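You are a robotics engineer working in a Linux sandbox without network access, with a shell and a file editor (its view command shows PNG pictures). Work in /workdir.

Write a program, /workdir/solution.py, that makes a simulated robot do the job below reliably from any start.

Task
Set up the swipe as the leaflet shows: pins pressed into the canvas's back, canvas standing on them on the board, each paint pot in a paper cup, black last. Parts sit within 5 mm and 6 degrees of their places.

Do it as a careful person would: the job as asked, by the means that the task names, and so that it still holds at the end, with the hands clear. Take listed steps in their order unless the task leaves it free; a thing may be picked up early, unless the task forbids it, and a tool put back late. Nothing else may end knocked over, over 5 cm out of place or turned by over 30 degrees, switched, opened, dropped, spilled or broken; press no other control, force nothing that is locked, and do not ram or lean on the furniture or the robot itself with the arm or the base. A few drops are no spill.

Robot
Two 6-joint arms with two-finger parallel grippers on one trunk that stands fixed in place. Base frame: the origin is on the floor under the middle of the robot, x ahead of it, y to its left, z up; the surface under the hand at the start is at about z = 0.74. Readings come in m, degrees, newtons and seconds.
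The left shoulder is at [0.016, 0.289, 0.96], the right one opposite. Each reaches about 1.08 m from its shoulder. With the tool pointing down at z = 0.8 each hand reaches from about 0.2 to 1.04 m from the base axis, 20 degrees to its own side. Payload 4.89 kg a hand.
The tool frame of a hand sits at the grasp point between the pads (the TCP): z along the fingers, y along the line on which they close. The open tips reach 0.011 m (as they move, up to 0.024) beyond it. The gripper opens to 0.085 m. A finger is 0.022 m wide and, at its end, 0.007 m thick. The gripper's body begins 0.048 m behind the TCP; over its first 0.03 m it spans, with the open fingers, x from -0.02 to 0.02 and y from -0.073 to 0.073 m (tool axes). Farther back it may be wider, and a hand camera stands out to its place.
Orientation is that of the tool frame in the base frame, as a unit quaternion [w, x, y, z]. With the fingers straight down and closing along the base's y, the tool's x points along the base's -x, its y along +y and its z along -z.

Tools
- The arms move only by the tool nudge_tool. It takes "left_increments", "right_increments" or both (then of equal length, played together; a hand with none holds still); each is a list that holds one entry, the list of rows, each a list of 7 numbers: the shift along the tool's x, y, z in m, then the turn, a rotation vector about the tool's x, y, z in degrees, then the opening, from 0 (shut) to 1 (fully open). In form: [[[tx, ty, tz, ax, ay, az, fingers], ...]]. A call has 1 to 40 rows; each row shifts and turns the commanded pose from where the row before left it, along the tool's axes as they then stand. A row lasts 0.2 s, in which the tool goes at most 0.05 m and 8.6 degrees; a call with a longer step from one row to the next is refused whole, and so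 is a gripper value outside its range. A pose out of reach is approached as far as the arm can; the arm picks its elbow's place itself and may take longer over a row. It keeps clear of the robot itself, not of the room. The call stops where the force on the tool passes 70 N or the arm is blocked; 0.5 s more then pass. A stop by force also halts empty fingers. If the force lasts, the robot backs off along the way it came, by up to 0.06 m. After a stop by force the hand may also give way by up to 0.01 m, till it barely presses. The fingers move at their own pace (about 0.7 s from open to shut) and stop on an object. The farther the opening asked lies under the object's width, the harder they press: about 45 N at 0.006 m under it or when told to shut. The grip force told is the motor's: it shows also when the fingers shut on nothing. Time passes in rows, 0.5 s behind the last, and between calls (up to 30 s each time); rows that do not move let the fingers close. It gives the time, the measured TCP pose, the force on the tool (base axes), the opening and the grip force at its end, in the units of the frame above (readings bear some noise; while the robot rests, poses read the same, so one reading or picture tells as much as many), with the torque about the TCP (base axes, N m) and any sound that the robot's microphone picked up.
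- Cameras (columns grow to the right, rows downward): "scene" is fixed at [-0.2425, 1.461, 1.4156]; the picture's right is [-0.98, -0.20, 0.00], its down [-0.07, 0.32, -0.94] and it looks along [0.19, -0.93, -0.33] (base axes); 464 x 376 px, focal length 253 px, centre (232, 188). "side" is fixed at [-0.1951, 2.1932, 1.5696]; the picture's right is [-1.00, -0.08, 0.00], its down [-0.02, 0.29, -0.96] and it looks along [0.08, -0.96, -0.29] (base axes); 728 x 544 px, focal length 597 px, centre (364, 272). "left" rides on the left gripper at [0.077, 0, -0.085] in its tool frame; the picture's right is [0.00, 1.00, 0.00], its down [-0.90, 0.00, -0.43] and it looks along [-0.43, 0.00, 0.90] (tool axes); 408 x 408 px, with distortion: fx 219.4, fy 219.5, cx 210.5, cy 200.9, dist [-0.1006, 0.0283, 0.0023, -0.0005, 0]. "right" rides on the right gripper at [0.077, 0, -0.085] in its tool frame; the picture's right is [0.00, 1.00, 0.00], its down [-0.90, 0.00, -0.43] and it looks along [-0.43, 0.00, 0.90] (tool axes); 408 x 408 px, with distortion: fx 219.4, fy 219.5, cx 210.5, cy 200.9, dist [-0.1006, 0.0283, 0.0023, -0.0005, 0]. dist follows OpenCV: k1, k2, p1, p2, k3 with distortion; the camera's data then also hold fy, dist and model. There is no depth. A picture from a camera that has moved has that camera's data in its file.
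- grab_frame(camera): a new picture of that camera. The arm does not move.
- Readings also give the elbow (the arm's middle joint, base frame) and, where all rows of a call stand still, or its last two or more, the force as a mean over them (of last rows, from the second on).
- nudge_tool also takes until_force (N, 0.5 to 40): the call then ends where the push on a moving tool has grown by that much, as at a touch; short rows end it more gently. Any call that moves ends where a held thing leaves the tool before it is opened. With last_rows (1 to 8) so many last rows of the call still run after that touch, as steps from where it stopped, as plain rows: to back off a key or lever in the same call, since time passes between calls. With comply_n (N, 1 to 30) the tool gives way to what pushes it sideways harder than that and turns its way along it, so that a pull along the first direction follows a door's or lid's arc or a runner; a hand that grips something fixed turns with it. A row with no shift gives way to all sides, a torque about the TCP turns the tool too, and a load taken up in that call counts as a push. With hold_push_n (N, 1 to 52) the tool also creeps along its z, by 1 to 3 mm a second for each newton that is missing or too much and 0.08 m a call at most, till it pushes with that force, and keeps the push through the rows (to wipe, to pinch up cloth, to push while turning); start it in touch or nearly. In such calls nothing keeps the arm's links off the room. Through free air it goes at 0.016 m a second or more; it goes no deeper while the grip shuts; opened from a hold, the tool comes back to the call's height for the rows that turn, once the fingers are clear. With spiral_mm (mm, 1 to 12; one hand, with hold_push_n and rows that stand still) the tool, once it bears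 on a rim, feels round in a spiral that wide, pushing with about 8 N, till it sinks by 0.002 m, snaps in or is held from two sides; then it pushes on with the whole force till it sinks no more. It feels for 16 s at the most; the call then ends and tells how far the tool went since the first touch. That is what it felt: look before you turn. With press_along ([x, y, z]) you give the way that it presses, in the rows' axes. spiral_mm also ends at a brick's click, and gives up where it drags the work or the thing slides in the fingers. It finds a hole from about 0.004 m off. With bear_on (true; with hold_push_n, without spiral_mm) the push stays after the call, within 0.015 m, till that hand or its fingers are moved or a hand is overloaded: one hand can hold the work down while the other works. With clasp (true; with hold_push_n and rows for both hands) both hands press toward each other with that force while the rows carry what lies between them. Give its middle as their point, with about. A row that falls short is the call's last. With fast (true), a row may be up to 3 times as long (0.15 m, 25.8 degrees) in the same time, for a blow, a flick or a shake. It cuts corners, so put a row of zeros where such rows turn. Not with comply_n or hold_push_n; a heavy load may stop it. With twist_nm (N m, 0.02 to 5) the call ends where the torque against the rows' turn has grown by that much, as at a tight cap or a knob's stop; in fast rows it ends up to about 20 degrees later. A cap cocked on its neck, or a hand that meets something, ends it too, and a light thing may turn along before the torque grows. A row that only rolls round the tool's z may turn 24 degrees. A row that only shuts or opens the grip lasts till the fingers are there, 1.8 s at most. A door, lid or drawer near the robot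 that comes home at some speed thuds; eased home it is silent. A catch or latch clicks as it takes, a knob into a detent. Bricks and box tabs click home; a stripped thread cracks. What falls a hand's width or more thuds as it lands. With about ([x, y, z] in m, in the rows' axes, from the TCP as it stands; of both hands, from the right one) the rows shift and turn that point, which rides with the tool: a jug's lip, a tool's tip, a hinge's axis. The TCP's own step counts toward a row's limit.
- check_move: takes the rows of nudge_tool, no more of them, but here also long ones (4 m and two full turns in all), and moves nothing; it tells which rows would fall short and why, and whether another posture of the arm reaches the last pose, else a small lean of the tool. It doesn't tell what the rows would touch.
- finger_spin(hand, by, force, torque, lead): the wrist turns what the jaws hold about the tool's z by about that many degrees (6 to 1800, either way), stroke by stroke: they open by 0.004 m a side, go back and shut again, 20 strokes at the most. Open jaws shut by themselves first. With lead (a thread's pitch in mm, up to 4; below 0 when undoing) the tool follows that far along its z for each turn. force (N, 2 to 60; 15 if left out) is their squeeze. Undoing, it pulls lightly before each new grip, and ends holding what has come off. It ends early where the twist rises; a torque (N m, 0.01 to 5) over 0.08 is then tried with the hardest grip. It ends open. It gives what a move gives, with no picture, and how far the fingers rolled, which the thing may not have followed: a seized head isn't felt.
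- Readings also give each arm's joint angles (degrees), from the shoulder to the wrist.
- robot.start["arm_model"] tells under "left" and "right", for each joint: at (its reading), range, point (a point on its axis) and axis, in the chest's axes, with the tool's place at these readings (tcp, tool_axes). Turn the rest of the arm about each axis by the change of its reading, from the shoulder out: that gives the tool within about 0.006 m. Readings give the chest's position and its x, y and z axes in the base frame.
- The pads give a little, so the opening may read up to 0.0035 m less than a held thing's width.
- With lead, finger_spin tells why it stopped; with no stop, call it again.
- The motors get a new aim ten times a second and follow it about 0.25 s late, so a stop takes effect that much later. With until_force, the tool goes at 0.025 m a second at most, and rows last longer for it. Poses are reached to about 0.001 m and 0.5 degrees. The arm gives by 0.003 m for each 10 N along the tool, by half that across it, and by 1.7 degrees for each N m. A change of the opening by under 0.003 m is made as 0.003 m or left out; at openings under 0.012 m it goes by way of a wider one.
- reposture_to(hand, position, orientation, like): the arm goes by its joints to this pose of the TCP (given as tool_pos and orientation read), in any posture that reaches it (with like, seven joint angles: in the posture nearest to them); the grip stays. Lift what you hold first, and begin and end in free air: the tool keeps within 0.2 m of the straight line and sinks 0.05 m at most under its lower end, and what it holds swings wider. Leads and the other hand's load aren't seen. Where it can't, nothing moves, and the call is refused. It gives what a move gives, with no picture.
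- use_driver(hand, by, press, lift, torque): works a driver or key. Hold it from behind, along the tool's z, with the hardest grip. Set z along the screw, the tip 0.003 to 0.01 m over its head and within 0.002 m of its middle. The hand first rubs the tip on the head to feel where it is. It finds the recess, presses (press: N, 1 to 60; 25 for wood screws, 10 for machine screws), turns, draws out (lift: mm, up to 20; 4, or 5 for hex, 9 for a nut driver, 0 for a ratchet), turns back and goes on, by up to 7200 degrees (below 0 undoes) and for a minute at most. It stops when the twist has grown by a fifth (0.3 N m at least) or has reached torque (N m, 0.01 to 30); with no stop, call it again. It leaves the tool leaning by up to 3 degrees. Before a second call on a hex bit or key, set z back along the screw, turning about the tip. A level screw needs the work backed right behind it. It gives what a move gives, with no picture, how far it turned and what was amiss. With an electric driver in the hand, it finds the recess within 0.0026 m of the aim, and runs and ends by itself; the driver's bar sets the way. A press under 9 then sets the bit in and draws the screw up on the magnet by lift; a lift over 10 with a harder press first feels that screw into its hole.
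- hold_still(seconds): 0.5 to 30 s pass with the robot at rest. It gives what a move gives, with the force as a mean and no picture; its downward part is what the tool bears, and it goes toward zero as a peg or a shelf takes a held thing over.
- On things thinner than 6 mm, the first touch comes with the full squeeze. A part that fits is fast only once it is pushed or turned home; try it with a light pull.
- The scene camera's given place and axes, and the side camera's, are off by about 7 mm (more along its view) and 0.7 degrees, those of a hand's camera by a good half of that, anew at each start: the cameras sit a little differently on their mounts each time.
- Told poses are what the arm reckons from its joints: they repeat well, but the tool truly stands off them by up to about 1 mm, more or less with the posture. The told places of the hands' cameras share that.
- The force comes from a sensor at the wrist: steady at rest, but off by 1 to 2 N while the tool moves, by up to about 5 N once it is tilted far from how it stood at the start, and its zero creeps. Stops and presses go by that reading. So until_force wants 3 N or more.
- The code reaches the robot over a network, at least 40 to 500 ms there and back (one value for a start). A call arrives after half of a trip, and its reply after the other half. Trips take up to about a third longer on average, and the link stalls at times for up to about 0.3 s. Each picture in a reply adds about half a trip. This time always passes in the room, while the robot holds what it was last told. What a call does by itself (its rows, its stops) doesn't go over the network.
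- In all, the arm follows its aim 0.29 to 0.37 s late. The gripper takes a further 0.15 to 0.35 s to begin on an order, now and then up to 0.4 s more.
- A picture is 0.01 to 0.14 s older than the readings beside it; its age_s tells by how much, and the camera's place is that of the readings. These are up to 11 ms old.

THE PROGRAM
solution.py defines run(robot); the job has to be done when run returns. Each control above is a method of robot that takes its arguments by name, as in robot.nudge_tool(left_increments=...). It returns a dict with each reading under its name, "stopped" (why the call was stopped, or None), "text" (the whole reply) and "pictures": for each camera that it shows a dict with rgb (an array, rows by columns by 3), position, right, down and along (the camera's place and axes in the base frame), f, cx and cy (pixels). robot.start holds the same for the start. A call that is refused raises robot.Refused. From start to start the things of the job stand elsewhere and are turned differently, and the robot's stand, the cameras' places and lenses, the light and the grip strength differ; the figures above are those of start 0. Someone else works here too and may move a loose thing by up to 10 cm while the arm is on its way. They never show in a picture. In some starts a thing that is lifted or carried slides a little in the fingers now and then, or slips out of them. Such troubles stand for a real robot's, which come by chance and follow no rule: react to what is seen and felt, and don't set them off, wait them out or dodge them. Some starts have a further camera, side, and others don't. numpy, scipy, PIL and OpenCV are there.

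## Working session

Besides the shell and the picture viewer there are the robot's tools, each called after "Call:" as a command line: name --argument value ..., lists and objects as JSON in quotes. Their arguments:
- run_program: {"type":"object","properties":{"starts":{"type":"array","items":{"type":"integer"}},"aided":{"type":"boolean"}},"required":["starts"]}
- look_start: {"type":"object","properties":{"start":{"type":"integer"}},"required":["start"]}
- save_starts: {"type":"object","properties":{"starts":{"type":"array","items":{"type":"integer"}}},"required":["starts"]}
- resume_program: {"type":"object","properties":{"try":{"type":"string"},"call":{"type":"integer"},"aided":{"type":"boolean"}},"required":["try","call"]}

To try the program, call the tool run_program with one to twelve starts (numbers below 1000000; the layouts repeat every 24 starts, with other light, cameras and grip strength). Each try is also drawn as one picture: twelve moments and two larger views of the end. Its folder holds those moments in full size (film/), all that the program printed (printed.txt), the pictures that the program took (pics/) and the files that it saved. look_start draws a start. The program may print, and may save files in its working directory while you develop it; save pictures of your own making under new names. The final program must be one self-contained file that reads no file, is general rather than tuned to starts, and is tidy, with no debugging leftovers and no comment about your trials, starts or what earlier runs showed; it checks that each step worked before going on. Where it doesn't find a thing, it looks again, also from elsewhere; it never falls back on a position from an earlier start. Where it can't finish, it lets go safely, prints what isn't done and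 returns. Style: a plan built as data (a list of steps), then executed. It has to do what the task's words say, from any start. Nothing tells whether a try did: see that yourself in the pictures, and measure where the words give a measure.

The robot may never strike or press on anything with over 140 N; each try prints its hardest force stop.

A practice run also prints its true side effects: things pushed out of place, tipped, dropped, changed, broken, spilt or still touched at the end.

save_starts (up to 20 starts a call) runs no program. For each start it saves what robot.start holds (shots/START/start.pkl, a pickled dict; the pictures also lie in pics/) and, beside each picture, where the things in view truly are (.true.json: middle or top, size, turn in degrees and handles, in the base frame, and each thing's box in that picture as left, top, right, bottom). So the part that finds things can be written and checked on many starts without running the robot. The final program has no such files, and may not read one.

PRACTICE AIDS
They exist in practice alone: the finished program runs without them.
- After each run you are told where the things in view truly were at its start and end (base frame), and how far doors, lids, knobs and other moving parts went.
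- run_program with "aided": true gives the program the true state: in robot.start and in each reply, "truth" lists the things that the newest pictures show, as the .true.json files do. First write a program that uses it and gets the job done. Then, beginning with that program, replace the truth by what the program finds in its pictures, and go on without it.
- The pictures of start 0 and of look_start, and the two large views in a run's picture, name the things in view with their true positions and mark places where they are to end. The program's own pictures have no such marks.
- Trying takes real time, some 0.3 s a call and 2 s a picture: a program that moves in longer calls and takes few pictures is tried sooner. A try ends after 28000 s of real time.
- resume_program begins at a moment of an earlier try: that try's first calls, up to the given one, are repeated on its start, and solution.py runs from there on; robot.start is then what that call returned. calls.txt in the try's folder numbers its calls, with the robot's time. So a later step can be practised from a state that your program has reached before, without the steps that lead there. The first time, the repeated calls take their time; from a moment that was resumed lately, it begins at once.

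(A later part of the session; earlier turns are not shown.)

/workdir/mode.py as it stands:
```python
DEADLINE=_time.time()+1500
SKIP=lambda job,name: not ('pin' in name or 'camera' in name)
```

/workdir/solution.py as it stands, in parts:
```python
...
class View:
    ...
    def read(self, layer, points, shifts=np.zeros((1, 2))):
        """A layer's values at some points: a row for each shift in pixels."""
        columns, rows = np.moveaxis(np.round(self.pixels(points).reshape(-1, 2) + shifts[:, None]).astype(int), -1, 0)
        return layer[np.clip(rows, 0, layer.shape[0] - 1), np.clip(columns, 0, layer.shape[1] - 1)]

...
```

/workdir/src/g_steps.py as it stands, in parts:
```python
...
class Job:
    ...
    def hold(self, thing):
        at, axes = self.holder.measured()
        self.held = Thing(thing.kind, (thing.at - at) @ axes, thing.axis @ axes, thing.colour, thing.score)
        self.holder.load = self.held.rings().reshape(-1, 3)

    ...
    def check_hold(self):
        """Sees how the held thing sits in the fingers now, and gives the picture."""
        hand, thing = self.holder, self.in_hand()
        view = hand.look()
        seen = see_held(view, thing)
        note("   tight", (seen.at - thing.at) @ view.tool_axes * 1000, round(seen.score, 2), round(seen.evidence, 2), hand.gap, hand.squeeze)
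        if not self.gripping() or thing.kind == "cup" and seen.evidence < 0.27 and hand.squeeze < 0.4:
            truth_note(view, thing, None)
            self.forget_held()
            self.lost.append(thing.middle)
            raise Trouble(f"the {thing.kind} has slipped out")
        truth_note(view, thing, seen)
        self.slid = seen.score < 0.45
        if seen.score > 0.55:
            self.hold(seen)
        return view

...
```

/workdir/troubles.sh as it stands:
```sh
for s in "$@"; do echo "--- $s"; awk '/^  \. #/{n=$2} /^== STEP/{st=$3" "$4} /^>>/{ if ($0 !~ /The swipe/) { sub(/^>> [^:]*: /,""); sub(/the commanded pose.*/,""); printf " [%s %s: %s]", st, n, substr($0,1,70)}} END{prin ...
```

```bash
cd /workdir && sed -n 401,720p src/g_steps.py; cat src/h_plan.py
```

```text
        self.fast[k] = snapped or touched and hand.at[2] < at[2] + 0.0015
        hand.shift(UP * HOVER, 0.015)

    def aim_pin(self, k):
        """Gives the tool's pose in which the held pin's needle is at the mouth of a hole."""
        scene = self.scene
        for _ in range(4):
            goal = scene.home("pin", k)
            at, axes = self.placing(goal)
            view = self.carry(at + UP * (PIN_LENGTH - PIN_BODY + 0.012), axes)
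            pin, hole = self.in_hand(), see_hole(view, goal.at, 0.008)
            note("   hole", hole, goal.at)
            if self.slid:
                raise Trouble("the pin has slid in the fingers")
            if hole is None:
                self.look_at_holes(self.holder)
                if scene.holes[k] != "empty":
                    raise Trouble("the hole isn't free")
            elif angle_between(pin.axis, -UP) < 4:
                return view.tool_at + hole - (pin.at + pin.axis * PIN_LENGTH), view.tool_axes
        raise Trouble("the pin can't be aimed at its hole")

    # ------------------------------------------------------------ canvas

    def hold_canvas(self, hand, at, axes):
        """Notes where the canvas is in a hand; its z points out of its back."""
        tool_at, tool_axes = hand.measured()
        self.canvas_grip[hand] = (at - tool_at) @ tool_axes, tool_axes.T @ axes
        corners = np.vstack([lattice(*[[-1, 1]] * 3) * CANVAS_BOX, at_height(HOLES, CANVAS_BOX[2] + PIN_BODY)])
        hand.load = self.canvas_grip[hand][0] + corners @ self.canvas_grip[hand][1].T

    def release_canvas(self, hand, gap):
        hand.fingers(gap)
        del self.canvas_grip[hand]
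        hand.load = np.zeros((0, 3))

    def canvas_pose(self, hand):
        if hand.gap < hand.opening + 0.004:
            self.release_canvas(hand, 0.05)
            raise Trouble("the canvas has slipped out")
        (at, axes), (offset, turn) = hand.measured(), self.canvas_grip[hand]
        return at + axes @ offset, axes @ turn

    def tool_for_canvas(self, hand, at, axes):
        offset, turn = self.canvas_grip[hand]
        return at - axes @ turn.T @ offset, axes @ turn.T

    def grip_canvas(self, hand, width, at, axes):
        hand.fingers(width - 0.012)
        if abs(hand.gap - width + 0.002) > 0.003:
            hand.fingers(width + 0.025)
            raise Trouble("the fingers missed the canvas")
        self.hold_canvas(hand, at, axes)

    def lift_canvas(self):
        """The left hand takes the canvas by a long bar and holds it out with that bar on the far side."""
        hand, scene = self.use(self.left), self.scene
        frame, style, options = scene.lying, Style(0, 0.005, CANVAS_BAR + 0.015, 0, CANVAS_BAR), []
        middle = at_height(frame, TABLE + CANVAS_BOX[2])
        for bar, half, lean in itertools.product((-1, 1), (0, 180), (-20, -10, 0, 10, 20)):
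            axes, turn = facing(frame[2] + half, lean), rot("z", -90 * bar - frame[2])
            at = grip_place(Thing("bar", at_height(placed(frame, [0, bar * (CANVAS_HALF[1] - CANVAS_BAR / 2)]), CANVAS_BACK - 0.006), UP), style, axes)
            out = HANDOVER + turn @ (at - middle), turn @ axes
            cost = pose_costs(scene.prisms(), hand, at[None], axes[None], style.opening, 0.1)[0]
            cost += pose_costs(scene.prisms(), hand, out[0][None], out[1][None], style.opening, HOVER)[0] + abs(lean) / 20
            options.append((cost, at, axes, out))
        cost, at, axes, out = min(options, key=lambda option: option[0])
        if not np.isfinite(cost):
            raise Trouble("there is no way to take the canvas")
        hand.opening = style.opening
        self.move_over(hand, at + UP * 0.06, axes)
        seen, share = fit_slab(hand.look(), CANVAS_BOX, frame, CANVAS_BACK, 0.003)
        note("   canvas hover", seen - frame, share, cost)
        if share < 0.45 or apart(seen, frame) > 0.004:
            raise Trouble("the canvas is no longer where it was")
        hand.arrive(at + UP * 0.025, axes, 0.001)
        if not hand.sink_to(at[2]):
            raise Trouble("the fingers met something on their way to the canvas")
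        self.grip_canvas(hand, CANVAS_BAR, middle, rot("z", frame[2]))
        scene.lying = None
        hand.shift(UP * 0.02, 0.01)
        hand.travel(*out, HANDOVER[2] - CANVAS_BOX[2] - 0.005, upright=True)

    def edge_grip(self, at, axes, roll):
        """The right hand's pose on the near long edge of the canvas."""
        ahead = axes[:, 1] * np.sign(axes[0, 1])
        normal = axes[:, 2] * np.sign(axes[2, 2]) * roll
        return at + ahead * (CANVAS_BITE - CANVAS_HALF[1] - tip_reach(CANVAS_THICK)), np.column_stack([np.cross(normal, ahead), normal, ahead])

    def grip_edge(self, at, axes, roll):
        """The right hand, from just before the canvas's near edge, slides onto it and shuts."""
        hand, (grip, level) = self.right, self.edge_grip(at, axes, roll)
        ahead = heading(bearing(level[:, 2])) * 0.04
        hand.go(grip - ahead, level)
        hand.arrive(grip - ahead, level, 0.0015)
        if hand.feel(ahead, 5):
            hand.shift(-ahead)
            raise Trouble("the fingers met the canvas's edge")
        self.grip_canvas(hand, CANVAS_THICK, at, axes)

    def hand_canvas_over(self):
        left, right = self.left, self.right
        at, axes = self.canvas_pose(left)
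        grip, level = self.edge_grip(at, axes, 1)
        right.opening = 0.055
        if apart(right.at, grip) > 0.15:
            right.travel(grip + [-0.09, -0.22, 0.1], level, OVERHEAD)
        right.go(grip + [-0.09, 0, 0.05], level)
        seen = fit_box(right.look(), CANVAS_BOX, at, axes, leeway([0.004, 0.002, 0.004], [1, 6, 1], axes), 0.012)
        note("   handover", (seen[0] - at) * 1000, turn_of(seen[1] @ axes.T), seen[2])
        self.grip_edge(*(seen[:2] if seen[2] > 0.5 else (at, axes)), 1)
        self.release_canvas(left, CANVAS_BAR + 0.015)
        left.shift(UP * 0.07, 0.02)
        left.travel(RESTS["left"], facing(0), left.at[2] - 0.03)

    def retake_canvas(self):
        """The right hand takes the canvas that stands on its pins."""
        hand, (at, axes) = self.use(self.right), self.canvas_on_toes(self.scene.standing, rot("x", 180))
        grip, level = self.edge_grip(at, axes, -1)
        hand.opening = 0.05
        self.move_over(hand, grip - heading(bearing(level[:, 2])) * 0.05, level)
        self.grip_edge(at, axes, -1)
        self.scene.standing = None
        hand.shift(UP * 0.015, 0.01)

    def turn_canvas_over(self):
        rolls = [(TURNOVER, facing(0, 90) @ rot("z", roll)) for roll in (90, 45, 0, -45, -90)]
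        self.right.follow([rolls[0], None, *rolls[1:]])

    def canvas_on_toes(self, frame, like):
        """The canvas's pose in a frame on the board, face up and tipped forward onto its far pins, the way round that is like some axes."""
        toe = np.array([0, HOLES[-1, 1] + OUTLINES["pin"][0, 1], -CANVAS_BOX[2] - PIN_BODY])
        tipped = rot("z", frame[2]) @ rot("x", -CANVAS_TILT)
        at = at_height(placed(frame, toe[:2]), SPOT_FLOOR) - tipped @ toe
        return at, max((tipped @ rot(axis, 180) for axis in "xy"), key=lambda flipped: np.trace(flipped.T @ like))

    def tool_over_spots(self):
        return self.tool_for_canvas(self.right, *self.canvas_on_toes(self.scene.board, self.canvas_pose(self.right)[1]))

    def watch_board(self, yaw=0.0):
        if not self.canvas_grip:
            self.use(self.left)
        return self.overlook(self.left, placed(self.scene.board, [0, 0.02]), 0.38, yaw, 4)

    def set_canvas_down(self):
        hand, scene = self.right, self.scene
        at, axes = self.tool_over_spots()
        hand.follow([(at_height(at, max(hand.at[2], at[2] + 0.015)), axes), None, (at + UP * 0.015, axes)], 0.03)
        for _ in range(4):
            view = self.watch_board()
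            if not scene.confirm_board(view):
                hand.shift(UP * 0.04)
                self.find_board(self.left)
                view = self.watch_board()
            at, axes = self.canvas_pose(hand)
            seen = fit_box(view, CANVAS_BOX, at, axes, leeway([0.006, 0.006, 0.0007], [0.5, 0.5, 4], axes), 0.015)
            note("   canvas in hand", (seen[0] - at) * 1000, turn_of(seen[1] @ axes.T), seen[2])
            if seen[2] < 0.5:
                raise Trouble("the canvas is not seen in the fingers")
            self.hold_canvas(hand, *seen[:2])
            at, axes = self.tool_over_spots()
            moved = apart(hand.measured()[0], at) + 0.15 * np.radians(np.linalg.norm(turn_of(axes @ hand.measured()[1].T)))
            hand.arrive(at + UP * 0.012, axes)
            if moved < 0.006:
                break
        hand.feel(-UP * 0.018, 4, 0.002)
        note("   canvas down", (hand.measured()[0] - at) * 1000)
        self.release_canvas(hand, 0.05)
        scene.standing = scene.board.copy()
        hand.shift(-heading(bearing(axes[:, 2])) * 0.05, 0.01)
        hand.shift(UP * 0.1)

    def look_at_canvas(self):
        """Sees where the canvas is, unless a hand holds it."""
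        scene = self.scene
        self.canvas_placed = False
        if self.canvas_grip or scene.standing is None:
            return self.look_at_holes()
        for yaw in (0, -50):
            view = self.watch_board(yaw)
            if not scene.confirm_board(view):
                self.find_board(self.left)
            frame, share = fit_slab(view, CANVAS_BOX, scene.standing, CANVAS_FACE, 0.01)
            note("   standing", frame, scene.board, share)
            if share < 0.55:
                frame = see_slab(view, "pale", CANVAS_BOX, CANVAS_FACE, scene.standing, 0.15)
            if frame is not None:
                scene.standing = np.array([*frame[:2], scene.board[2] + wrap(frame[2] - scene.board[2], 180)])
                self.canvas_placed = apart(placed(scene.standing, HOLES), placed(scene.board, HOLES)).max() < 0.004
                return
        scene.standing = None
        raise Trouble("the canvas is not seen on the board")

    def stand_canvas(self):
        scene = self.scene
        if not self.canvas_grip and scene.standing is not None:
            self.retake_canvas()
        if not self.canvas_grip:
            self.search(self.left, self.take_in_left, lambda: scene.lying is not None)
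            if scene.lying is None:
                raise Trouble("the canvas is not found")
            self.lift_canvas()
        if self.left in self.canvas_grip:
            self.hand_canvas_over()
        if self.canvas_pose(self.right)[1][2, 2] > 0:
            self.turn_canvas_over()
        self.set_canvas_down()

    # ------------------------------------------------------------ cups and pots

    def look_at_well(self, k):
        """Looks at the rack till it is plain what a well holds."""
        scene = self.scene
        for yaw, lean in ((0, 0), next(self.angles), next(self.angles)):
            well = scene.home("cup", k).at
            hand = self.hand_near(well)
            view = self.overlook(hand, well, 0.3, yaw, lean + 8)
            if k in scene.note_rack(view):
                scene.note_cups_and_pots(view, well, 0.2)
                return
            if not scene.confirm_board(view):
                self.find_board(hand)
            elif any(not cup.upright and apart(cup.middle, well) < 0.045 for cup in scene.note_cups_and_pots(view, well, 0.1, ["cup"])):
                scene.wells[k] = "empty" if scene.wells[k] == "unknown" else scene.wells[k]
                return
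        raise Trouble("it can't be seen what the well holds")

    def fill_well(self, kind, k):
        """Puts a cup into a well, or the pot that the leaflet shows into the cup there."""
        scene, before = self.scene, "empty" if kind == "cup" else "cup"
        if scene.wells[k] == before:
            self.search(self.right, self.take_in_right, lambda: not scene.missing("cup") and not scene.missing("pot"))
        if scene.wells[k] != before:
            return
        self.reviewed = False
        self.fetch(scene.home(kind, k))
        hand, trusted = self.holder, False
        for _ in range(4):
            at, axes = self.placing(scene.home(kind, k))
            view = self.carry(at + UP * RISES[kind], axes)
            if not scene.confirm_board(view) and not trusted and angle_between(view.pose()[1][:, 2], -UP) < 50:
                self.find_board(hand)
                trusted = True
            elif angle_between(self.in_hand().axis, -UP) < 5:
                at, axes = self.placing(scene.home(kind, k))
                hand.arrive(at + UP * 0.065, axes, 0.001)
                hand.feel(-UP * (0.067 if kind == "cup" else 0.075), 4)
                note("   down", (hand.measured()[0] - at) * 1000)
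                if kind == "pot" and 0.0015 < hand.measured()[0][2] - at[2] < 0.012:
                    hand.feel(-UP * 0.015, 9)
                    note("   down again", (hand.measured()[0] - at) * 1000)
                if hand.measured()[0][2] < at[2] + 0.005:
                    scene.wells[k] = "unknown"
                    return self.let_go()
        raise Trouble(f"the {kind} doesn't go into its place")

    # ------------------------------------------------------------ at the end, and after a trouble

    def review(self):
        """Looks the whole set-up over once more."""
        self.use(self.left)
        self.look_at_canvas()
        unseen = set(range(len(WELLS))) - set(self.scene.note_rack(self.overlook(self.left, self.scene.home("cup", 2).at, 0.36, 0, 8)))
        for k in unseen:
            self.look_at_well(k)
        self.reviewed = True

    def put_aside(self):
        """Leaves the held thing in a free place, as it rests best, or else as it is held."""
        hand, thing = self.holder, self.in_hand()
        spots = free_spots(self.scene, thing, thing.at)
        for spot in spots:
            options = leavings(self.scene, self.grasp_now(), thing, spot)
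            if options:
                return self.lay_down(min(options, key=lambda option: option[0])[1])
        self.carry(spots[0] + UP * 0.1, hand.axes)
        hand.feel(-UP * 0.1, 4)
        self.lost.append(spots[0])
        return self.let_go()

    def recover(self):
        """Leaves the hands clear of the table, and empty but for the canvas."""
        self.wary = True
        for _ in range(3):
            try:
                if self.held:
                    self.check_hold()
                    self.put_aside()
                for hand in self.hands:
                    if hand not in self.canvas_grip and hand.at[2] < OVERHEAD:
                        hand.shift(UP * HOVER, 0.015)
                return
            except Trouble as trouble:
                print(f"Getting clear: {trouble}")

    def give_up(self):
        """Sets the canvas down if a hand still holds it, and takes the hands away."""
        with suppress(Trouble):
            for hand in list(self.canvas_grip):
                hand.feel(UP * (TABLE - hand.at[2]), 5)
                self.release_canvas(hand, 0.05)
                hand.follow([(hand.at - 0.05 * hand.axes[:, 2] + UP * rise, hand.axes) for rise in (0, 0.1)], 0.015)
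            self.clear_hands()

    def clear_hands(self):
        for hand in self.hands:
            self.rest(hand)

    def hands_clear(self):
        return all(np.linalg.norm(hand.at - RESTS[hand.side]) < 0.02 for hand in self.hands)


# ---------------------------------------------------------------- the plan

@dataclass
class Step:
    """What is to be so, the actions that do it and then look at the result, and the test whether it is so."""
    name: str
    actions: list
    done: object
    tries: int = 8


def make_plan(job):
    scene = job.scene
    plan = [Step(f"{hand.side} camera tuned on the board", [partial(job.tune_camera, hand)], partial(job.tuned.count, hand), 3)
            for hand in (job.right, job.left)]
    plan += [Step(f"pin {n} pressed into the canvas", [job.press_pin, job.look_at_holes], lambda n=n: scene.holes.count("pin") >= n)
             for n in range(1, len(HOLES) + 1)]
    plan += [Step("pins pushed home", [job.push_pin_home], lambda: all(job.fast))]
    plan += [Step("canvas standing on the board", [job.stand_canvas, job.look_at_canvas], lambda: job.canvas_placed)]
    plan += [Step(f"cup {k + 1} in the rack", [partial(job.fill_well, "cup", k), partial(job.look_at_well, k)],
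                  lambda k=k: scene.wells[k] in ("cup", "pot")) for k in range(len(WELLS))]
    plan += [Step(f"{colour} pot in its cup", [partial(job.fill_well, "pot", k), partial(job.look_at_well, k)],
                  lambda k=k: scene.wells[k] == "pot") for k, colour in enumerate(LEAFLET_ORDER)]
    return plan + [Step("set-up looked over", [job.review], lambda: job.reviewed), Step("hands clear", [job.clear_hands], job.hands_clear)]


def run(robot):
    job = Job(robot)
    plan, tries = make_plan(job), Counter()
    while step := next((step for step in plan if not step.done()), None):
        if tries[step.name] == step.tries:
            job.give_up()
            print("Not done:", "; ".join(step.name for step in plan if not step.done()))
            return
        tries[step.name] += 1
        checkpoint(job, step)
        for action in step.actions:
            try:
                action()
            except (Trouble, robot.Refused, ValueError, IndexError) as trouble:
                print(f"{step.name}: {trouble}")
                job.recover()
    print("The swipe is set up.")
```

```bash
cd /workdir && cp -r src src_v6 && python - <<'E'
p='src/g_steps.py'; s=open(p).read()
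s=s.replace("""        self.slid = seen.score < 0.45
        if seen.score > 0.55:
            self.hold(seen)
""","""        self.slid = seen.score < 0.55
        if not self.slid:
            self.hold(seen)
""")
open(p,'w').write(s)
E
echo "DEADLINE=_time.time()+4800" > mode.py; sh build.sh mode.py; wc -l solution.py
```

```text
2156 solution.py
```

Call:
run_program --starts '[54,55,56,57,58,59,60,61,62,64,65,66]' --aided true

```text
start 54: the program ran to its end; ended at 967 s after 371 calls; force stops 0; side effects: none; picture: runs/040_start54/film.png
truly, at the start (base frame, m): narrow canvas middle [0.826, 0.203, 0.751], turned 0.0 degrees; small paper cup middle [0.724, -0.351, 0.768], turned -5.0 degrees; green paint pot middle [1.026, -0.226, 0.778], turned -92.0 degrees; small paper cup middle [0.714, -0.435, 0.768], turned -13.0 degrees; magenta paint pot middle [1.013, -0.46, 0.778], turned 13.0 degrees; small paper cup middle [0.754, -0.538, 0.768], turned 14.0 degrees; teal paint pot middle [0.969, -0.316, 0.778], turned -98.0 degrees; small paper cup middle [0.843, -0.333, 0.768], turned 8.0 degrees; violet paint pot middle [0.88, -0.569, 0.778], turned -96.0 degrees; small paper cup middle [0.805, -0.458, 0.768], turned -92.0 degrees; black paint pot middle [0.901, -0.435, 0.778], turned -17.0 degrees; blue push pin middle [0.824, 0.398, 0.752], turned 106.0 degrees; blue push pin middle [0.681, 0.009, 0.752], turned -113.0 degrees; blue push pin middle [0.96, 0.407, 0.752], turned 83.0 degrees; blue push pin middle [1.045, 0.12, 0.752], turned 126.0 degrees
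truly, at the end (base frame, m): narrow canvas middle [0.803, -0.089, 0.794], turned -90.0 degrees; small paper cup middle [0.915, -0.091, 0.779], turned -114.0 degrees; green paint pot middle [0.914, 0.045, 0.795], turned -83.0 degrees; small paper cup middle [0.915, -0.023, 0.779], turned -64.0 degrees; magenta paint pot middle [0.915, -0.023, 0.795], turned 52.0 degrees; small paper cup middle [0.915, -0.159, 0.779], turned 116.0 degrees; teal paint pot middle [0.915, -0.091, 0.795], turned -48.0 degrees; small paper cup middle [0.915, -0.227, 0.779], turned 5.0 degrees; violet paint pot middle [0.915, -0.159, 0.795], turned -25.0 degrees; small paper cup middle [0.914, 0.045, 0.779], turned -93.0 degrees; black paint pot middle [0.915, -0.227, 0.795], turned 47.0 degrees; blue push pin middle [0.766, 0.05, 0.774], turned 82.0 degrees; blue push pin middle [0.84, -0.227, 0.774], turned 46.0 degrees; blue push pin middle [0.84, 0.05, 0.774], turned 6.0 degrees; blue push pin middle [0.766, -0.227, 0.774], turned 56.0 degrees
The swipe is set up.

start 55: the program ran to its end; ended at 1088 s after 411 calls; force stops 0; side effects: none; picture: runs/040_start55/film.png
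truly, at the start (base frame, m): narrow canvas middle [0.793, 0.119, 0.751], turned 5.0 degrees; small paper cup middle [0.663, -0.404, 0.768], turned -1.0 degrees; green paint pot middle [0.957, -0.333, 0.778], turned 106.0 degrees; small paper cup middle [0.662, -0.485, 0.768], turned 3.0 degrees; magenta paint pot middle [1.039, -0.485, 0.778], turned -157.0 degrees; small paper cup middle [0.676, -0.611, 0.768], turned 180.0 degrees; teal paint pot middle [0.873, -0.387, 0.778], turned -6.0 degrees; small paper cup middle [0.763, -0.376, 0.768], turned 1.0 degrees; violet paint pot middle [0.837, -0.557, 0.778], turned -84.0 degrees; small paper cup middle [0.753, -0.466, 0.768], turned -84.0 degrees; black paint pot middle [0.931, -0.479, 0.778], turned 4.0 degrees; blue push pin middle [0.635, -0.047, 0.752], turned -152.0 degrees; blue push pin middle [0.834, 0.253, 0.752], turned 20.0 degrees; blue push pin middle [0.978, -0.052, 0.752], turned 18.0 degrees; blue push pin middle [1.015, 0.153, 0.752], turned 75.0 degrees; pin block middle [0.748, 0.285, 0.75], turned -60.0 degrees
truly, at the end (base frame, m): narrow canvas middle [0.752, -0.14, 0.794], turned 90.0 degrees; small paper cup middle [0.864, -0.004, 0.779], turned 120.0 degrees; green paint pot middle [0.864, -0.005, 0.795], turned 136.0 degrees; small paper cup middle [0.864, -0.14, 0.779], turned -56.0 degrees; magenta paint pot middle [0.864, -0.074, 0.795], turned -164.0 degrees; small paper cup middle [0.864, -0.276, 0.779], turned 139.0 degrees; teal paint pot middle [0.864, -0.141, 0.795], turned 43.0 degrees; small paper cup middle [0.865, -0.208, 0.779], turned -9.0 degrees; violet paint pot middle [0.864, -0.208, 0.795], turned -134.0 degrees; small paper cup middle [0.864, -0.074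, 0.779], turned -11.0 degrees; black paint pot middle [0.865, -0.276, 0.795], turned 64.0 degrees; blue push pin middle [0.716, -0.002, 0.774], turned -85.0 degrees; blue push pin middle [0.715, -0.279, 0.774], turned -170.0 degrees; blue push pin middle [0.789, -0.279, 0.774], turned -92.0 degrees; blue push pin middle [0.79, -0.002, 0.774], turned -121.0 degrees
The swipe is set up.

start 56: the program ran to its end; ended at 1062 s after 411 calls; force stops 0; side effects: none; picture: runs/040_start56/film.png
truly, at the start (base frame, m): narrow canvas middle [0.767, 0.335, 0.751], turned 2.0 degrees; small paper cup middle [0.688, -0.197, 0.768], turned -5.0 degrees; green paint pot middle [0.964, -0.021, 0.778], turned -159.0 degrees; small paper cup middle [0.667, -0.288, 0.768], turned 2.0 degrees; magenta paint pot middle [0.952, -0.32, 0.778], turned -75.0 degrees; small paper cup middle [0.825, -0.352, 0.768], turned 24.0 degrees; teal paint pot middle [0.964, -0.197, 0.778], turned 34.0 degrees; small paper cup middle [0.818, -0.18, 0.768], turned -6.0 degrees; violet paint pot middle [0.817, -0.437, 0.778], turned -88.0 degrees; small paper cup middle [0.77, -0.265, 0.768], turned -25.0 degrees; black paint pot middle [0.86, -0.255, 0.778], turned 3.0 degrees; blue push pin middle [1.003, 0.389, 0.752], turned -26.0 degrees; blue push pin middle [0.728, 0.512, 0.752], turned -173.0 degrees; blue push pin middle [0.782, 0.411, 0.752], turned -60.0 degrees; blue push pin middle [0.926, 0.476, 0.752], turned -4.0 degrees; pouring board middle [0.796, 0.06, 0.757], turned -90.0 degrees
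truly, at the end (base frame, m): narrow canvas middle [0.751, 0.061, 0.794], turned 90.0 degrees; small paper cup middle [0.864, 0.059, 0.779], turned -154.0 degrees; green paint pot middle [0.864, 0.197, 0.795], turned -159.0 degrees; small paper cup middle [0.865, -0.008, 0.779], turned -117.0 degrees; magenta paint pot middle [0.865, 0.128, 0.795], turned 49.0 degrees; small paper cup middle [0.865, -0.076, 0.779], turned 3.0 degrees; teal paint pot middle [0.865, 0.059, 0.795], turned 86.0 degrees; small paper cup middle [0.864, 0.197, 0.779], turned 82.0 degrees; violet paint pot middle [0.865, -0.008, 0.795], turned -18.0 degrees; small paper cup middle [0.865, 0.128, 0.779], turned 46.0 degrees; black paint pot middle [0.866, -0.076, 0.795], turned 46.0 degrees; blue push pin middle [0.714, -0.078, 0.774], turned 173.0 degrees; blue push pin middle [0.715, 0.199, 0.774], turned -123.0 degrees; blue push pin middle [0.788, -0.078, 0.774], turned 19.0 degrees; blue push pin middle [0.789, 0.199, 0.774], turned -95.0 degrees; pin block middle [0.797, 0.45, 0.75], turned -90.0 degrees
The swipe is set up.

start 57: the program ran to its end; ended at 697 s after 289 calls; force stops 0; side effects: none; picture: runs/040_start57/film.png
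truly, at the start (base frame, m): narrow canvas middle [0.838, 0.287, 0.751], turned -172.0 degrees; small paper cup middle [0.675, -0.244, 0.768], turned -27.0 degrees; green paint pot middle [0.951, -0.153, 0.778], turned -90.0 degrees; small paper cup middle [0.661, -0.336, 0.768], turned -11.0 degrees; magenta paint pot middle [0.98, -0.372, 0.778], turned 127.0 degrees; small paper cup middle [0.772, -0.445, 0.768], turned -34.0 degrees; teal paint pot middle [0.878, -0.231, 0.778], turned -7.0 degrees; small paper cup middle [0.787, -0.252, 0.768], turned 0.0 degrees; violet paint pot middle [0.696, -0.546, 0.778], turned -109.0 degrees; small paper cup middle [0.788, -0.353, 0.768], turned -12.0 degrees; black paint pot middle [0.882, -0.337, 0.778], turned 11.0 degrees; blue push pin middle [0.773, 0.501, 0.752], turned 134.0 degrees; blue push pin middle [0.944, 0.518, 0.752], turned -169.0 degrees; blue push pin middle [0.864, 0.493, 0.752], turned 159.0 degrees; blue push pin middle [0.963, 0.444, 0.752], turned -178.0 degrees; pin block middle [0.797, 0.4, 0.75], turned -90.0 degrees
truly, at the end (base frame, m): narrow canvas middle [0.752, 0.012, 0.794], turned -90.0 degrees; small paper cup middle [0.864, -0.057, 0.779], turned -167.0 degrees; green paint pot middle [0.864, 0.145, 0.795], turned -70.0 degrees; small paper cup middle [0.864, -0.126, 0.779], turned -81.0 degrees; magenta paint pot middle [0.865, 0.078, 0.795], turned -173.0 degrees; small paper cup middle [0.864, 0.145, 0.779], turned -92.0 degrees; teal paint pot middle [0.865, 0.01, 0.795], turned 13.0 degrees; small paper cup middle [0.864, 0.009, 0.779], turned 49.0 degrees; violet paint pot middle [0.865, -0.058, 0.795], turned 162.0 degrees; small paper cup middle [0.865, 0.078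, 0.779], turned 38.0 degrees; black paint pot middle [0.864, -0.127, 0.795], turned 61.0 degrees; blue push pin middle [0.715, 0.15, 0.774], turned -90.0 degrees; blue push pin middle [0.789, 0.151, 0.774], turned -94.0 degrees; blue push pin middle [0.789, -0.126, 0.774], turned 21.0 degrees; blue push pin middle [0.715, -0.127, 0.774], turned -177.0 degrees; pin block middle [0.797, 0.4, 0.75], turned -90.0 degrees
The swipe is set up.

start 58: the program ran to its end; ended at 803 s after 330 calls; force stops 0; side effects: none; picture: runs/040_start58/film.png
truly, at the start (base frame, m): narrow canvas middle [0.882, 0.228, 0.751], turned -1.0 degrees; small paper cup middle [0.648, -0.271, 0.768], turned 1.0 degrees; green paint pot middle [0.979, -0.248, 0.778], turned -1.0 degrees; small paper cup middle [0.64, -0.374, 0.768], turned 1.0 degrees; magenta paint pot middle [0.966, -0.402, 0.778], turned -4.0 degrees; small paper cup middle [0.812, -0.452, 0.768], turned 19.0 degrees; teal paint pot middle [0.893, -0.26, 0.778], turned 2.0 degrees; small paper cup middle [0.771, -0.268, 0.768], turned 7.0 degrees; violet paint pot middle [0.842, -0.548, 0.778], turned -174.0 degrees; small paper cup middle [0.734, -0.361, 0.768], turned 59.0 degrees; black paint pot middle [0.866, -0.364, 0.778], turned 8.0 degrees; blue push pin middle [0.82, 0.472, 0.752], turned -42.0 degrees; blue push pin middle [0.676, 0.368, 0.752], turned 121.0 degrees; blue push pin middle [0.931, 0.298, 0.752], turned 118.0 degrees; blue push pin middle [1.048, 0.33, 0.752], turned 53.0 degrees; pouring board middle [0.796, -0.04, 0.757], turned -90.0 degrees
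truly, at the end (base frame, m): narrow canvas middle [0.751, -0.04, 0.794], turned -90.0 degrees; small paper cup middle [0.866, -0.039, 0.779], turned -129.0 degrees; green paint pot middle [0.865, 0.095, 0.795], turned 29.0 degrees; small paper cup middle [0.864, -0.109, 0.779], turned -109.0 degrees; magenta paint pot middle [0.865, 0.028, 0.795], turned 54.0 degrees; small paper cup middle [0.865, 0.094, 0.779], turned -34.0 degrees; teal paint pot middle [0.866, -0.04, 0.795], turned 92.0 degrees; small paper cup middle [0.865, -0.176, 0.779], turned -59.0 degrees; violet paint pot middle [0.864, -0.109, 0.795], turned -114.0 degrees; small paper cup middle [0.865, 0.028, 0.779], turned -82.0 degrees; black paint pot middle [0.864, -0.176, 0.795], turned 68.0 degrees; blue push pin middle [0.715, -0.179, 0.774], turned 139.0 degrees; blue push pin middle [0.788, 0.099, 0.774], turned 23.0 degrees; blue push pin middle [0.714, 0.098, 0.774], turned -68.0 degrees; blue push pin middle [0.789, -0.178, 0.774], turned 67.0 degrees
The swipe is set up.

start 59: the program ran to its end; ended at 912 s after 347 calls; force stops 0; side effects: none; picture: runs/040_start59/film.png
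truly, at the start (base frame, m): narrow canvas middle [0.861, 0.126, 0.751], turned 2.0 degrees; small paper cup middle [0.737, -0.379, 0.768], turned 10.0 degrees; green paint pot middle [1.015, -0.341, 0.778], turned -25.0 degrees; small paper cup middle [0.7, -0.457, 0.768], turned 13.0 degrees; magenta paint pot middle [1.026, -0.506, 0.778], turned -10.0 degrees; small paper cup middle [0.71, -0.551, 0.768], turned -17.0 degrees; teal paint pot middle [0.91, -0.388, 0.778], turned -11.0 degrees; small paper cup middle [0.821, -0.396, 0.768], turned -8.0 degrees; violet paint pot middle [0.931, -0.596, 0.778], turned 35.0 degrees; small paper cup middle [0.834, -0.484, 0.768], turned -4.0 degrees; black paint pot middle [0.935, -0.495, 0.778], turned -9.0 degrees; blue push pin middle [0.846, 0.343, 0.752], turned 136.0 degrees; blue push pin middle [0.7, 0.261, 0.752], turned 178.0 degrees; blue push pin middle [0.997, 0.284, 0.752], turned 167.0 degrees; blue push pin middle [0.933, 0.399, 0.752], turned 93.0 degrees; pin block middle [0.847, 0.25, 0.75], turned -90.0 degrees
truly, at the end (base frame, m): narrow canvas middle [0.802, -0.14, 0.794], turned 90.0 degrees; small paper cup middle [0.915, -0.275, 0.779], turned -90.0 degrees; green paint pot middle [0.914, -0.004, 0.795], turned 146.0 degrees; small paper cup middle [0.915, -0.139, 0.779], turned -136.0 degrees; magenta paint pot middle [0.916, -0.072, 0.795], turned 42.0 degrees; small paper cup middle [0.915, -0.004, 0.779], turned 52.0 degrees; teal paint pot middle [0.915, -0.14, 0.795], turned 38.0 degrees; small paper cup middle [0.915, -0.207, 0.779], turned 43.0 degrees; violet paint pot middle [0.915, -0.207, 0.795], turned 25.0 degrees; small paper cup middle [0.916, -0.072, 0.779], turned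 95.0 degrees; black paint pot middle [0.915, -0.275, 0.795], turned -59.0 degrees; blue push pin middle [0.839, -0.002, 0.774], turned -96.0 degrees; blue push pin middle [0.765, -0.002, 0.774], turned -72.0 degrees; blue push pin middle [0.839, -0.279, 0.774], turned 175.0 degrees; blue push pin middle [0.765, -0.279, 0.774], turned -73.0 degrees
The swipe is set up.

start 60: the program ran to its end; ended at 884 s after 346 calls; force stops 0; side effects: none; picture: runs/040_start60/film.png
truly, at the start (base frame, m): narrow canvas middle [0.792, 0.22, 0.751], turned 0.0 degrees; small paper cup middle [0.648, -0.202, 0.768], turned 5.0 degrees; green paint pot middle [0.962, -0.145, 0.778], turned -95.0 degrees; small paper cup middle [0.663, -0.36, 0.768], turned 1.0 degrees; magenta paint pot middle [0.995, -0.309, 0.778], turned -98.0 degrees; small paper cup middle [0.794, -0.521, 0.768], turned -12.0 degrees; teal paint pot middle [0.866, -0.286, 0.778], turned 9.0 degrees; small paper cup middle [0.74, -0.279, 0.768], turned -8.0 degrees; violet paint pot middle [0.966, -0.465, 0.778], turned 133.0 degrees; small paper cup middle [0.777, -0.399, 0.768], turned -10.0 degrees; black paint pot middle [0.862, -0.417, 0.778], turned -3.0 degrees; blue push pin middle [0.657, 0.37, 0.752], turned 78.0 degrees; blue push pin middle [1.04, 0.367, 0.752], turned 142.0 degrees; blue push pin middle [0.975, 0.016, 0.752], turned 124.0 degrees; pouring board middle [0.796, -0.04, 0.757], turned -90.0 degrees; pin block middle [0.797, 0.35, 0.75], turned -90.0 degrees
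truly, at the end (base frame, m): narrow canvas middle [0.752, -0.04, 0.794], turned 90.0 degrees; small paper cup middle [0.865, 0.096, 0.779], turned -125.0 degrees; green paint pot middle [0.865, 0.095, 0.795], turned -85.0 degrees; small paper cup middle [0.865, -0.041, 0.779], turned -120.0 degrees; magenta paint pot middle [0.865, 0.028, 0.795], turned -48.0 degrees; small paper cup middle [0.864, -0.177, 0.779], turned 50.0 degrees; teal paint pot middle [0.865, -0.041, 0.795], turned 59.0 degrees; small paper cup middle [0.865, 0.029, 0.779], turned -108.0 degrees; violet paint pot middle [0.865, -0.108, 0.795], turned -166.0 degrees; small paper cup middle [0.865, -0.108, 0.779], turned 49.0 degrees; black paint pot middle [0.864, -0.178, 0.795], turned 56.0 degrees; blue push pin middle [0.788, -0.179, 0.774], turned -103.0 degrees; blue push pin middle [0.714, -0.179, 0.774], turned 23.0 degrees
The swipe is set up.

start 61: the program ran to its end; ended at 881 s after 316 calls; force stops 0; side effects: none; picture: runs/040_start61/film.png
truly, at the start (base frame, m): narrow canvas middle [0.825, 0.108, 0.751], turned 2.0 degrees; small paper cup middle [0.726, -0.377, 0.768], turned 23.0 degrees; green paint pot middle [1.045, -0.383, 0.778], turned -14.0 degrees; small paper cup middle [0.71, -0.474, 0.768], turned -4.0 degrees; magenta paint pot middle [0.98, -0.578, 0.778], turned 65.0 degrees; small paper cup middle [0.787, -0.562, 0.768], turned 12.0 degrees; teal paint pot middle [0.93, -0.396, 0.778], turned 0.0 degrees; small paper cup middle [0.833, -0.37, 0.768], turned 2.0 degrees; violet paint pot middle [0.761, -0.649, 0.778], turned 5.0 degrees; small paper cup middle [0.823, -0.447, 0.768], turned 3.0 degrees; black paint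 pot middle [0.982, -0.476, 0.778], turned 93.0 degrees; blue push pin middle [0.72, 0.343, 0.752], turned 114.0 degrees; blue push pin middle [0.975, 0.341, 0.752], turned 138.0 degrees; blue push pin middle [1.0, 0.275, 0.752], turned 90.0 degrees
truly, at the end (base frame, m): narrow canvas middle [0.801, -0.139, 0.794], turned 90.0 degrees; small paper cup middle [0.915, -0.072, 0.779], turned -127.0 degrees; green paint pot middle [0.914, -0.006, 0.795], turned 17.0 degrees; small paper cup middle [0.914, -0.277, 0.779], turned -73.0 degrees; magenta paint pot middle [0.915, -0.072, 0.795], turned 124.0 degrees; small paper cup middle [0.914, -0.208, 0.779], turned 21.0 degrees; teal paint pot middle [0.914, -0.14, 0.795], turned 80.0 degrees; small paper cup middle [0.915, -0.141, 0.779], turned 120.0 degrees; violet paint pot middle [0.914, -0.207, 0.795], turned -25.0 degrees; small paper cup middle [0.914, -0.005, 0.779], turned -59.0 degrees; black paint pot middle [0.914, -0.278, 0.795], turned 149.0 degrees; blue push pin middle [0.764, -0.278, 0.774], turned -169.0 degrees
The swipe is set up.

start 62: the program ran to its end; ended at 919 s after 363 calls; force stops 0; side effects: none; picture: runs/040_start62/film.png
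truly, at the start (base frame, m): narrow canvas middle [0.783, 0.32, 0.751], turned 2.0 degrees; small paper cup middle [0.684, -0.198, 0.768], turned -3.0 degrees; green paint pot middle [0.961, -0.177, 0.778], turned 14.0 degrees; small paper cup middle [0.646, -0.281, 0.768], turned 8.0 degrees; magenta paint pot middle [0.936, -0.321, 0.778], turned 25.0 degrees; small paper cup middle [0.658, -0.395, 0.768], turned 21.0 degrees; teal paint pot middle [0.979, -0.029, 0.778], turned -47.0 degrees; small paper cup middle [0.784, -0.166, 0.768], turned 10.0 degrees; violet paint pot middle [0.816, -0.38, 0.778], turned -72.0 degrees; small paper cup middle [0.758, -0.278, 0.768], turned 2.0 degrees; black paint pot middle [0.869, -0.2, 0.778], turned 14.0 degrees; blue push pin middle [0.631, 0.125, 0.752], turned 157.0 degrees; blue push pin middle [0.82, 0.405, 0.752], turned -141.0 degrees; blue push pin middle [0.883, 0.573, 0.752], turned 70.0 degrees; blue push pin middle [0.888, 0.458, 0.757], turned -37.0 degrees; pin block middle [0.785, 0.455, 0.75], turned -89.0 degrees
truly, at the end (base frame, m): narrow canvas middle [0.751, 0.058, 0.794], turned 90.0 degrees; small paper cup middle [0.864, 0.059, 0.779], turned -123.0 degrees; green paint pot middle [0.863, 0.195, 0.795], turned 4.0 degrees; small paper cup middle [0.865, 0.128, 0.779], turned -133.0 degrees; magenta paint pot middle [0.865, 0.128, 0.795], turned 98.0 degrees; small paper cup middle [0.864, 0.196, 0.779], turned -99.0 degrees; teal paint pot middle [0.864, 0.058, 0.795], turned -6.0 degrees; small paper cup middle [0.865, -0.008, 0.779], turned 130.0 degrees; violet paint pot middle [0.865, -0.008, 0.795], turned -2.0 degrees; small paper cup middle [0.865, -0.076, 0.779], turned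 71.0 degrees; black paint pot middle [0.865, -0.076, 0.795], turned 64.0 degrees; blue push pin middle [0.713, -0.08, 0.774], turned 171.0 degrees; blue push pin middle [0.787, -0.081, 0.774], turned 146.0 degrees; pin block middle [0.785, 0.455, 0.75], turned -89.0 degrees
The swipe is set up.

start 64: the program ran to its end; ended at 1046 s after 389 calls; force stops 0; side effects: none; picture: runs/040_start64/film.png
truly, at the start (base frame, m): narrow canvas middle [0.836, 0.288, 0.751], turned 5.0 degrees; small paper cup middle [0.693, -0.246, 0.768], turned -4.0 degrees; green paint pot middle [1.066, -0.198, 0.778], turned 7.0 degrees; small paper cup middle [0.705, -0.324, 0.768], turned 9.0 degrees; magenta paint pot middle [1.037, -0.288, 0.778], turned 72.0 degrees; small paper cup middle [0.725, -0.451, 0.768], turned 15.0 degrees; teal paint pot middle [0.942, -0.216, 0.778], turned -7.0 degrees; small paper cup middle [0.844, -0.229, 0.768], turned 5.0 degrees; violet paint pot middle [0.844, -0.431, 0.778], turned 151.0 degrees; small paper cup middle [0.834, -0.304, 0.768], turned -9.0 degrees; black paint pot middle [0.932, -0.369, 0.778], turned 5.0 degrees; blue push pin middle [0.687, 0.045, 0.752], turned 165.0 degrees; blue push pin middle [0.716, 0.422, 0.752], turned 135.0 degrees; blue push pin middle [0.825, 0.482, 0.752], turned 81.0 degrees; blue push pin middle [0.972, 0.474, 0.752], turned -109.0 degrees
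truly, at the end (base frame, m): narrow canvas middle [0.802, 0.01, 0.794], turned 90.0 degrees; small paper cup middle [0.915, 0.01, 0.779], turned -125.0 degrees; green paint pot middle [0.913, 0.145, 0.795], turned 8.0 degrees; small paper cup middle [0.916, 0.078, 0.779], turned -51.0 degrees; magenta paint pot middle [0.915, 0.078, 0.795], turned 132.0 degrees; small paper cup middle [0.914, 0.145, 0.779], turned -99.0 degrees; teal paint pot middle [0.915, 0.01, 0.795], turned 63.0 degrees; small paper cup middle [0.914, -0.127, 0.779], turned 86.0 degrees; violet paint pot middle [0.914, -0.059, 0.795], turned -139.0 degrees; small paper cup middle [0.915, -0.059, 0.779], turned 71.0 degrees; black paint pot middle [0.915, -0.127, 0.795], turned 65.0 degrees; blue push pin middle [0.839, 0.148, 0.774], turned -104.0 degrees; blue push pin middle [0.765, 0.148, 0.774], turned -95.0 degrees; blue push pin middle [0.766, -0.129, 0.774], turned -106.0 degrees; blue push pin middle [0.84, -0.129, 0.774], turned -133.0 degrees
The swipe is set up.

start 65: the program ran to its end; ended at 683 s after 240 calls; force stops 0; side effects: none; picture: runs/040_start65/film.png
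truly, at the start (base frame, m): narrow canvas middle [0.793, 0.322, 0.751], turned 7.0 degrees; small paper cup middle [0.643, -0.173, 0.768], turned -2.0 degrees; green paint pot middle [0.946, -0.189, 0.778], turned -152.0 degrees; small paper cup middle [0.666, -0.278, 0.768], turned -11.0 degrees; magenta paint pot middle [1.112, -0.276, 0.778], turned -163.0 degrees; small paper cup middle [0.705, -0.364, 0.768], turned -24.0 degrees; teal paint pot middle [0.849, -0.203, 0.778], turned 0.0 degrees; small paper cup middle [0.74, -0.179, 0.768], turned -18.0 degrees; violet paint pot middle [0.801, -0.376, 0.778], turned -160.0 degrees; small paper cup middle [0.747, -0.263, 0.768], turned -2.0 degrees; black paint pot middle [0.863, -0.284, 0.778], turned 0.0 degrees; blue push pin middle [0.97, 0.46, 0.752], turned 140.0 degrees; blue push pin middle [0.944, 0.193, 0.752], turned 107.0 degrees; blue push pin middle [0.903, 0.433, 0.752], turned 21.0 degrees; blue push pin middle [0.893, 0.522, 0.752], turned 54.0 degrees; pin block middle [0.797, 0.45, 0.75], turned -90.0 degrees
truly, at the end (base frame, m): narrow canvas middle [0.752, 0.061, 0.794], turned 90.0 degrees; small paper cup middle [0.643, -0.173, 0.768], turned -2.0 degrees; green paint pot middle [0.946, -0.189, 0.778], turned -152.0 degrees; small paper cup middle [0.868, 0.201, 0.786], turned -104.0 degrees; magenta paint pot middle [1.112, -0.276, 0.778], turned -163.0 degrees; small paper cup middle [0.705, -0.364, 0.768], turned -24.0 degrees; teal paint pot middle [0.849, -0.203, 0.778], turned 0.0 degrees; small paper cup middle [0.74, -0.179, 0.768], turned -18.0 degrees; violet paint pot middle [0.801, -0.376, 0.778], turned -160.0 degrees; small paper cup middle [0.747, -0.263, 0.768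], turned -2.0 degrees; black paint pot middle [0.863, -0.284, 0.778], turned 0.0 degrees; blue push pin middle [0.789, 0.2, 0.774], turned -97.0 degrees; blue push pin middle [0.715, 0.199, 0.774], turned -108.0 degrees; blue push pin middle [0.789, -0.077, 0.774], turned -130.0 degrees; blue push pin middle [0.715, -0.078, 0.774], turned -179.0 degrees; pin block middle [0.797, 0.45, 0.75], turned -90.0 degrees
Not done:

start 66: the program ran to its end; ended at 886 s after 314 calls; force stops 0; side effects: none; picture: runs/040_start66/film.png
truly, at the start (base frame, m): narrow canvas middle [0.872, 0.206, 0.751], turned -2.0 degrees; small paper cup middle [0.701, -0.299, 0.768], turned -19.0 degrees; green paint pot middle [1.0, -0.296, 0.778], turned 81.0 degrees; small paper cup middle [0.717, -0.379, 0.768], turned 2.0 degrees; magenta paint pot middle [1.126, -0.409, 0.778], turned -26.0 degrees; small paper cup middle [0.73, -0.503, 0.768], turned 1.0 degrees; teal paint pot middle [0.91, -0.274, 0.778], turned -3.0 degrees; small paper cup middle [0.786, -0.264, 0.768], turned 3.0 degrees; violet paint pot middle [0.847, -0.534, 0.778], turned -139.0 degrees; small paper cup middle [0.796, -0.384, 0.768], turned 9.0 degrees; black paint pot middle [0.905, -0.357, 0.778], turned -5.0 degrees; blue push pin middle [0.696, 0.397, 0.752], turned 157.0 degrees; blue push pin middle [0.919, 0.401, 0.752], turned 40.0 degrees; blue push pin middle [0.858, 0.304, 0.752], turned 42.0 degrees; blue push pin middle [1.068, 0.301, 0.752], turned 53.0 degrees; pin block middle [0.847, 0.35, 0.75], turned -90.0 degrees
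truly, at the end (base frame, m): narrow canvas middle [0.802, -0.04, 0.794], turned 90.0 degrees; small paper cup middle [0.915, -0.108, 0.78], turned -139.0 degrees; green paint pot middle [0.915, 0.097, 0.795], turned 171.0 degrees; small paper cup middle [0.915, 0.028, 0.78], turned -79.0 degrees; magenta paint pot middle [1.133, -0.344, 0.764], turned 0.0 degrees; small paper cup middle [0.915, 0.097, 0.779], turned -79.0 degrees; teal paint pot middle [0.91, -0.274, 0.778], turned -3.0 degrees; small paper cup middle [0.915, -0.176, 0.78], turned -57.0 degrees; violet paint pot middle [0.847, -0.534, 0.778], turned -139.0 degrees; small paper cup middle [0.915, -0.041, 0.78], turned 90.0 degrees; black paint pot middle [0.905, -0.357, 0.778], turned -5.0 degrees; blue push pin middle [0.765, 0.099, 0.774], turned -66.0 degrees; blue push pin middle [0.766, -0.178, 0.774], turned -150.0 degrees; blue push pin middle [0.84, -0.178, 0.774], turned -96.0 degrees; blue push pin middle [0.839, 0.099, 0.774], turned -96.0 degrees
Not done:
```

```bash
cd /workdir; sh troubles.sh $(ls runs | grep ^040)
```

```text
--- 040_start54
 [cup 5 #248: the cup has slipped out] [cup 5 #258: the cup has slipped out]
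--- 040_start55
 [pin 4 #112: the pin doesn't go in] [cup 1 #183: the cup has slipped out] [cup 1 #204: the cup has slipped out] [cup 2 #227: the cup is no longer where it was] [magenta pot #316: the pot has slipped out]
--- 040_start56
 [magenta pot #322: the pot doesn't go into its place]
--- 040_start57

--- 040_start58
 [canvas standing #109: the left arm didn't get through: stopped in row 6 (left hand): the hel] [canvas standing #110: the canvas has slipped out] [cup 4 #200: the cup is no longer where it was]
--- 040_start59
 [cup 4 #195: the cup is no longer where it was] [cup 5 #216: the cup is no longer where it was] [green pot #242: the pot has slipped out] [green pot #256: the pot has slipped out]
--- 040_start60
 [pin 1 #32: the pin has slid in the fingers]
--- 040_start61
 [black pot #282: the pot is no longer where it was] [black pot #288: the pot is no longer where it was]
--- 040_start62
 [canvas standing #137: the left arm didn't get through: stopped in row 5 (left hand): the hel] [canvas standing #138: the canvas has slipped out] [magenta pot #280: the pot is no longer where it was] [magenta pot #286: the pot is no longer where it was]
--- 040_start64
 [cup 4 #207: the cup is no longer where it was] [cup 4 #218: the cup has slipped out] [cup 5 #242: the cup is no longer where it was] [cup 5 #256: the cup has slipped out]
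--- 040_start65
 [cup 1 #196: it can't be seen what the well holds] [cup 1 #202: it can't be seen what the well holds] [cup 1 #208: it can't be seen what the well holds] [cup 1 #214: it can't be seen what the well holds] [cup 1 #220: it can't be seen what the well holds] [cup 1 #226: it can't be seen what the well holds] [cup 1 #232: it can't be seen what the well holds] [cup 1 #238: it can't be seen what the well holds] [cup 1 #240: cup 1 in the rack; cup 2 in the rack; cup 3 in the rack; cup 4 in the ]
--- 040_start66
 [magenta pot #280: the pot has slipped out] [magenta pot #286: there is no way to take the pot] [magenta pot #290: there is no way to take the pot] [magenta pot #294: there is no way to take the pot] [magenta pot #298: there is no way to take the pot] [magenta pot #302: there is no way to take the pot] [magenta pot #306: there is no way to take the pot] [magenta pot #310: there is no way to take the pot] [magenta pot #314: magenta pot in its cup; teal pot in its cup; violet pot in its cup; bl]
```

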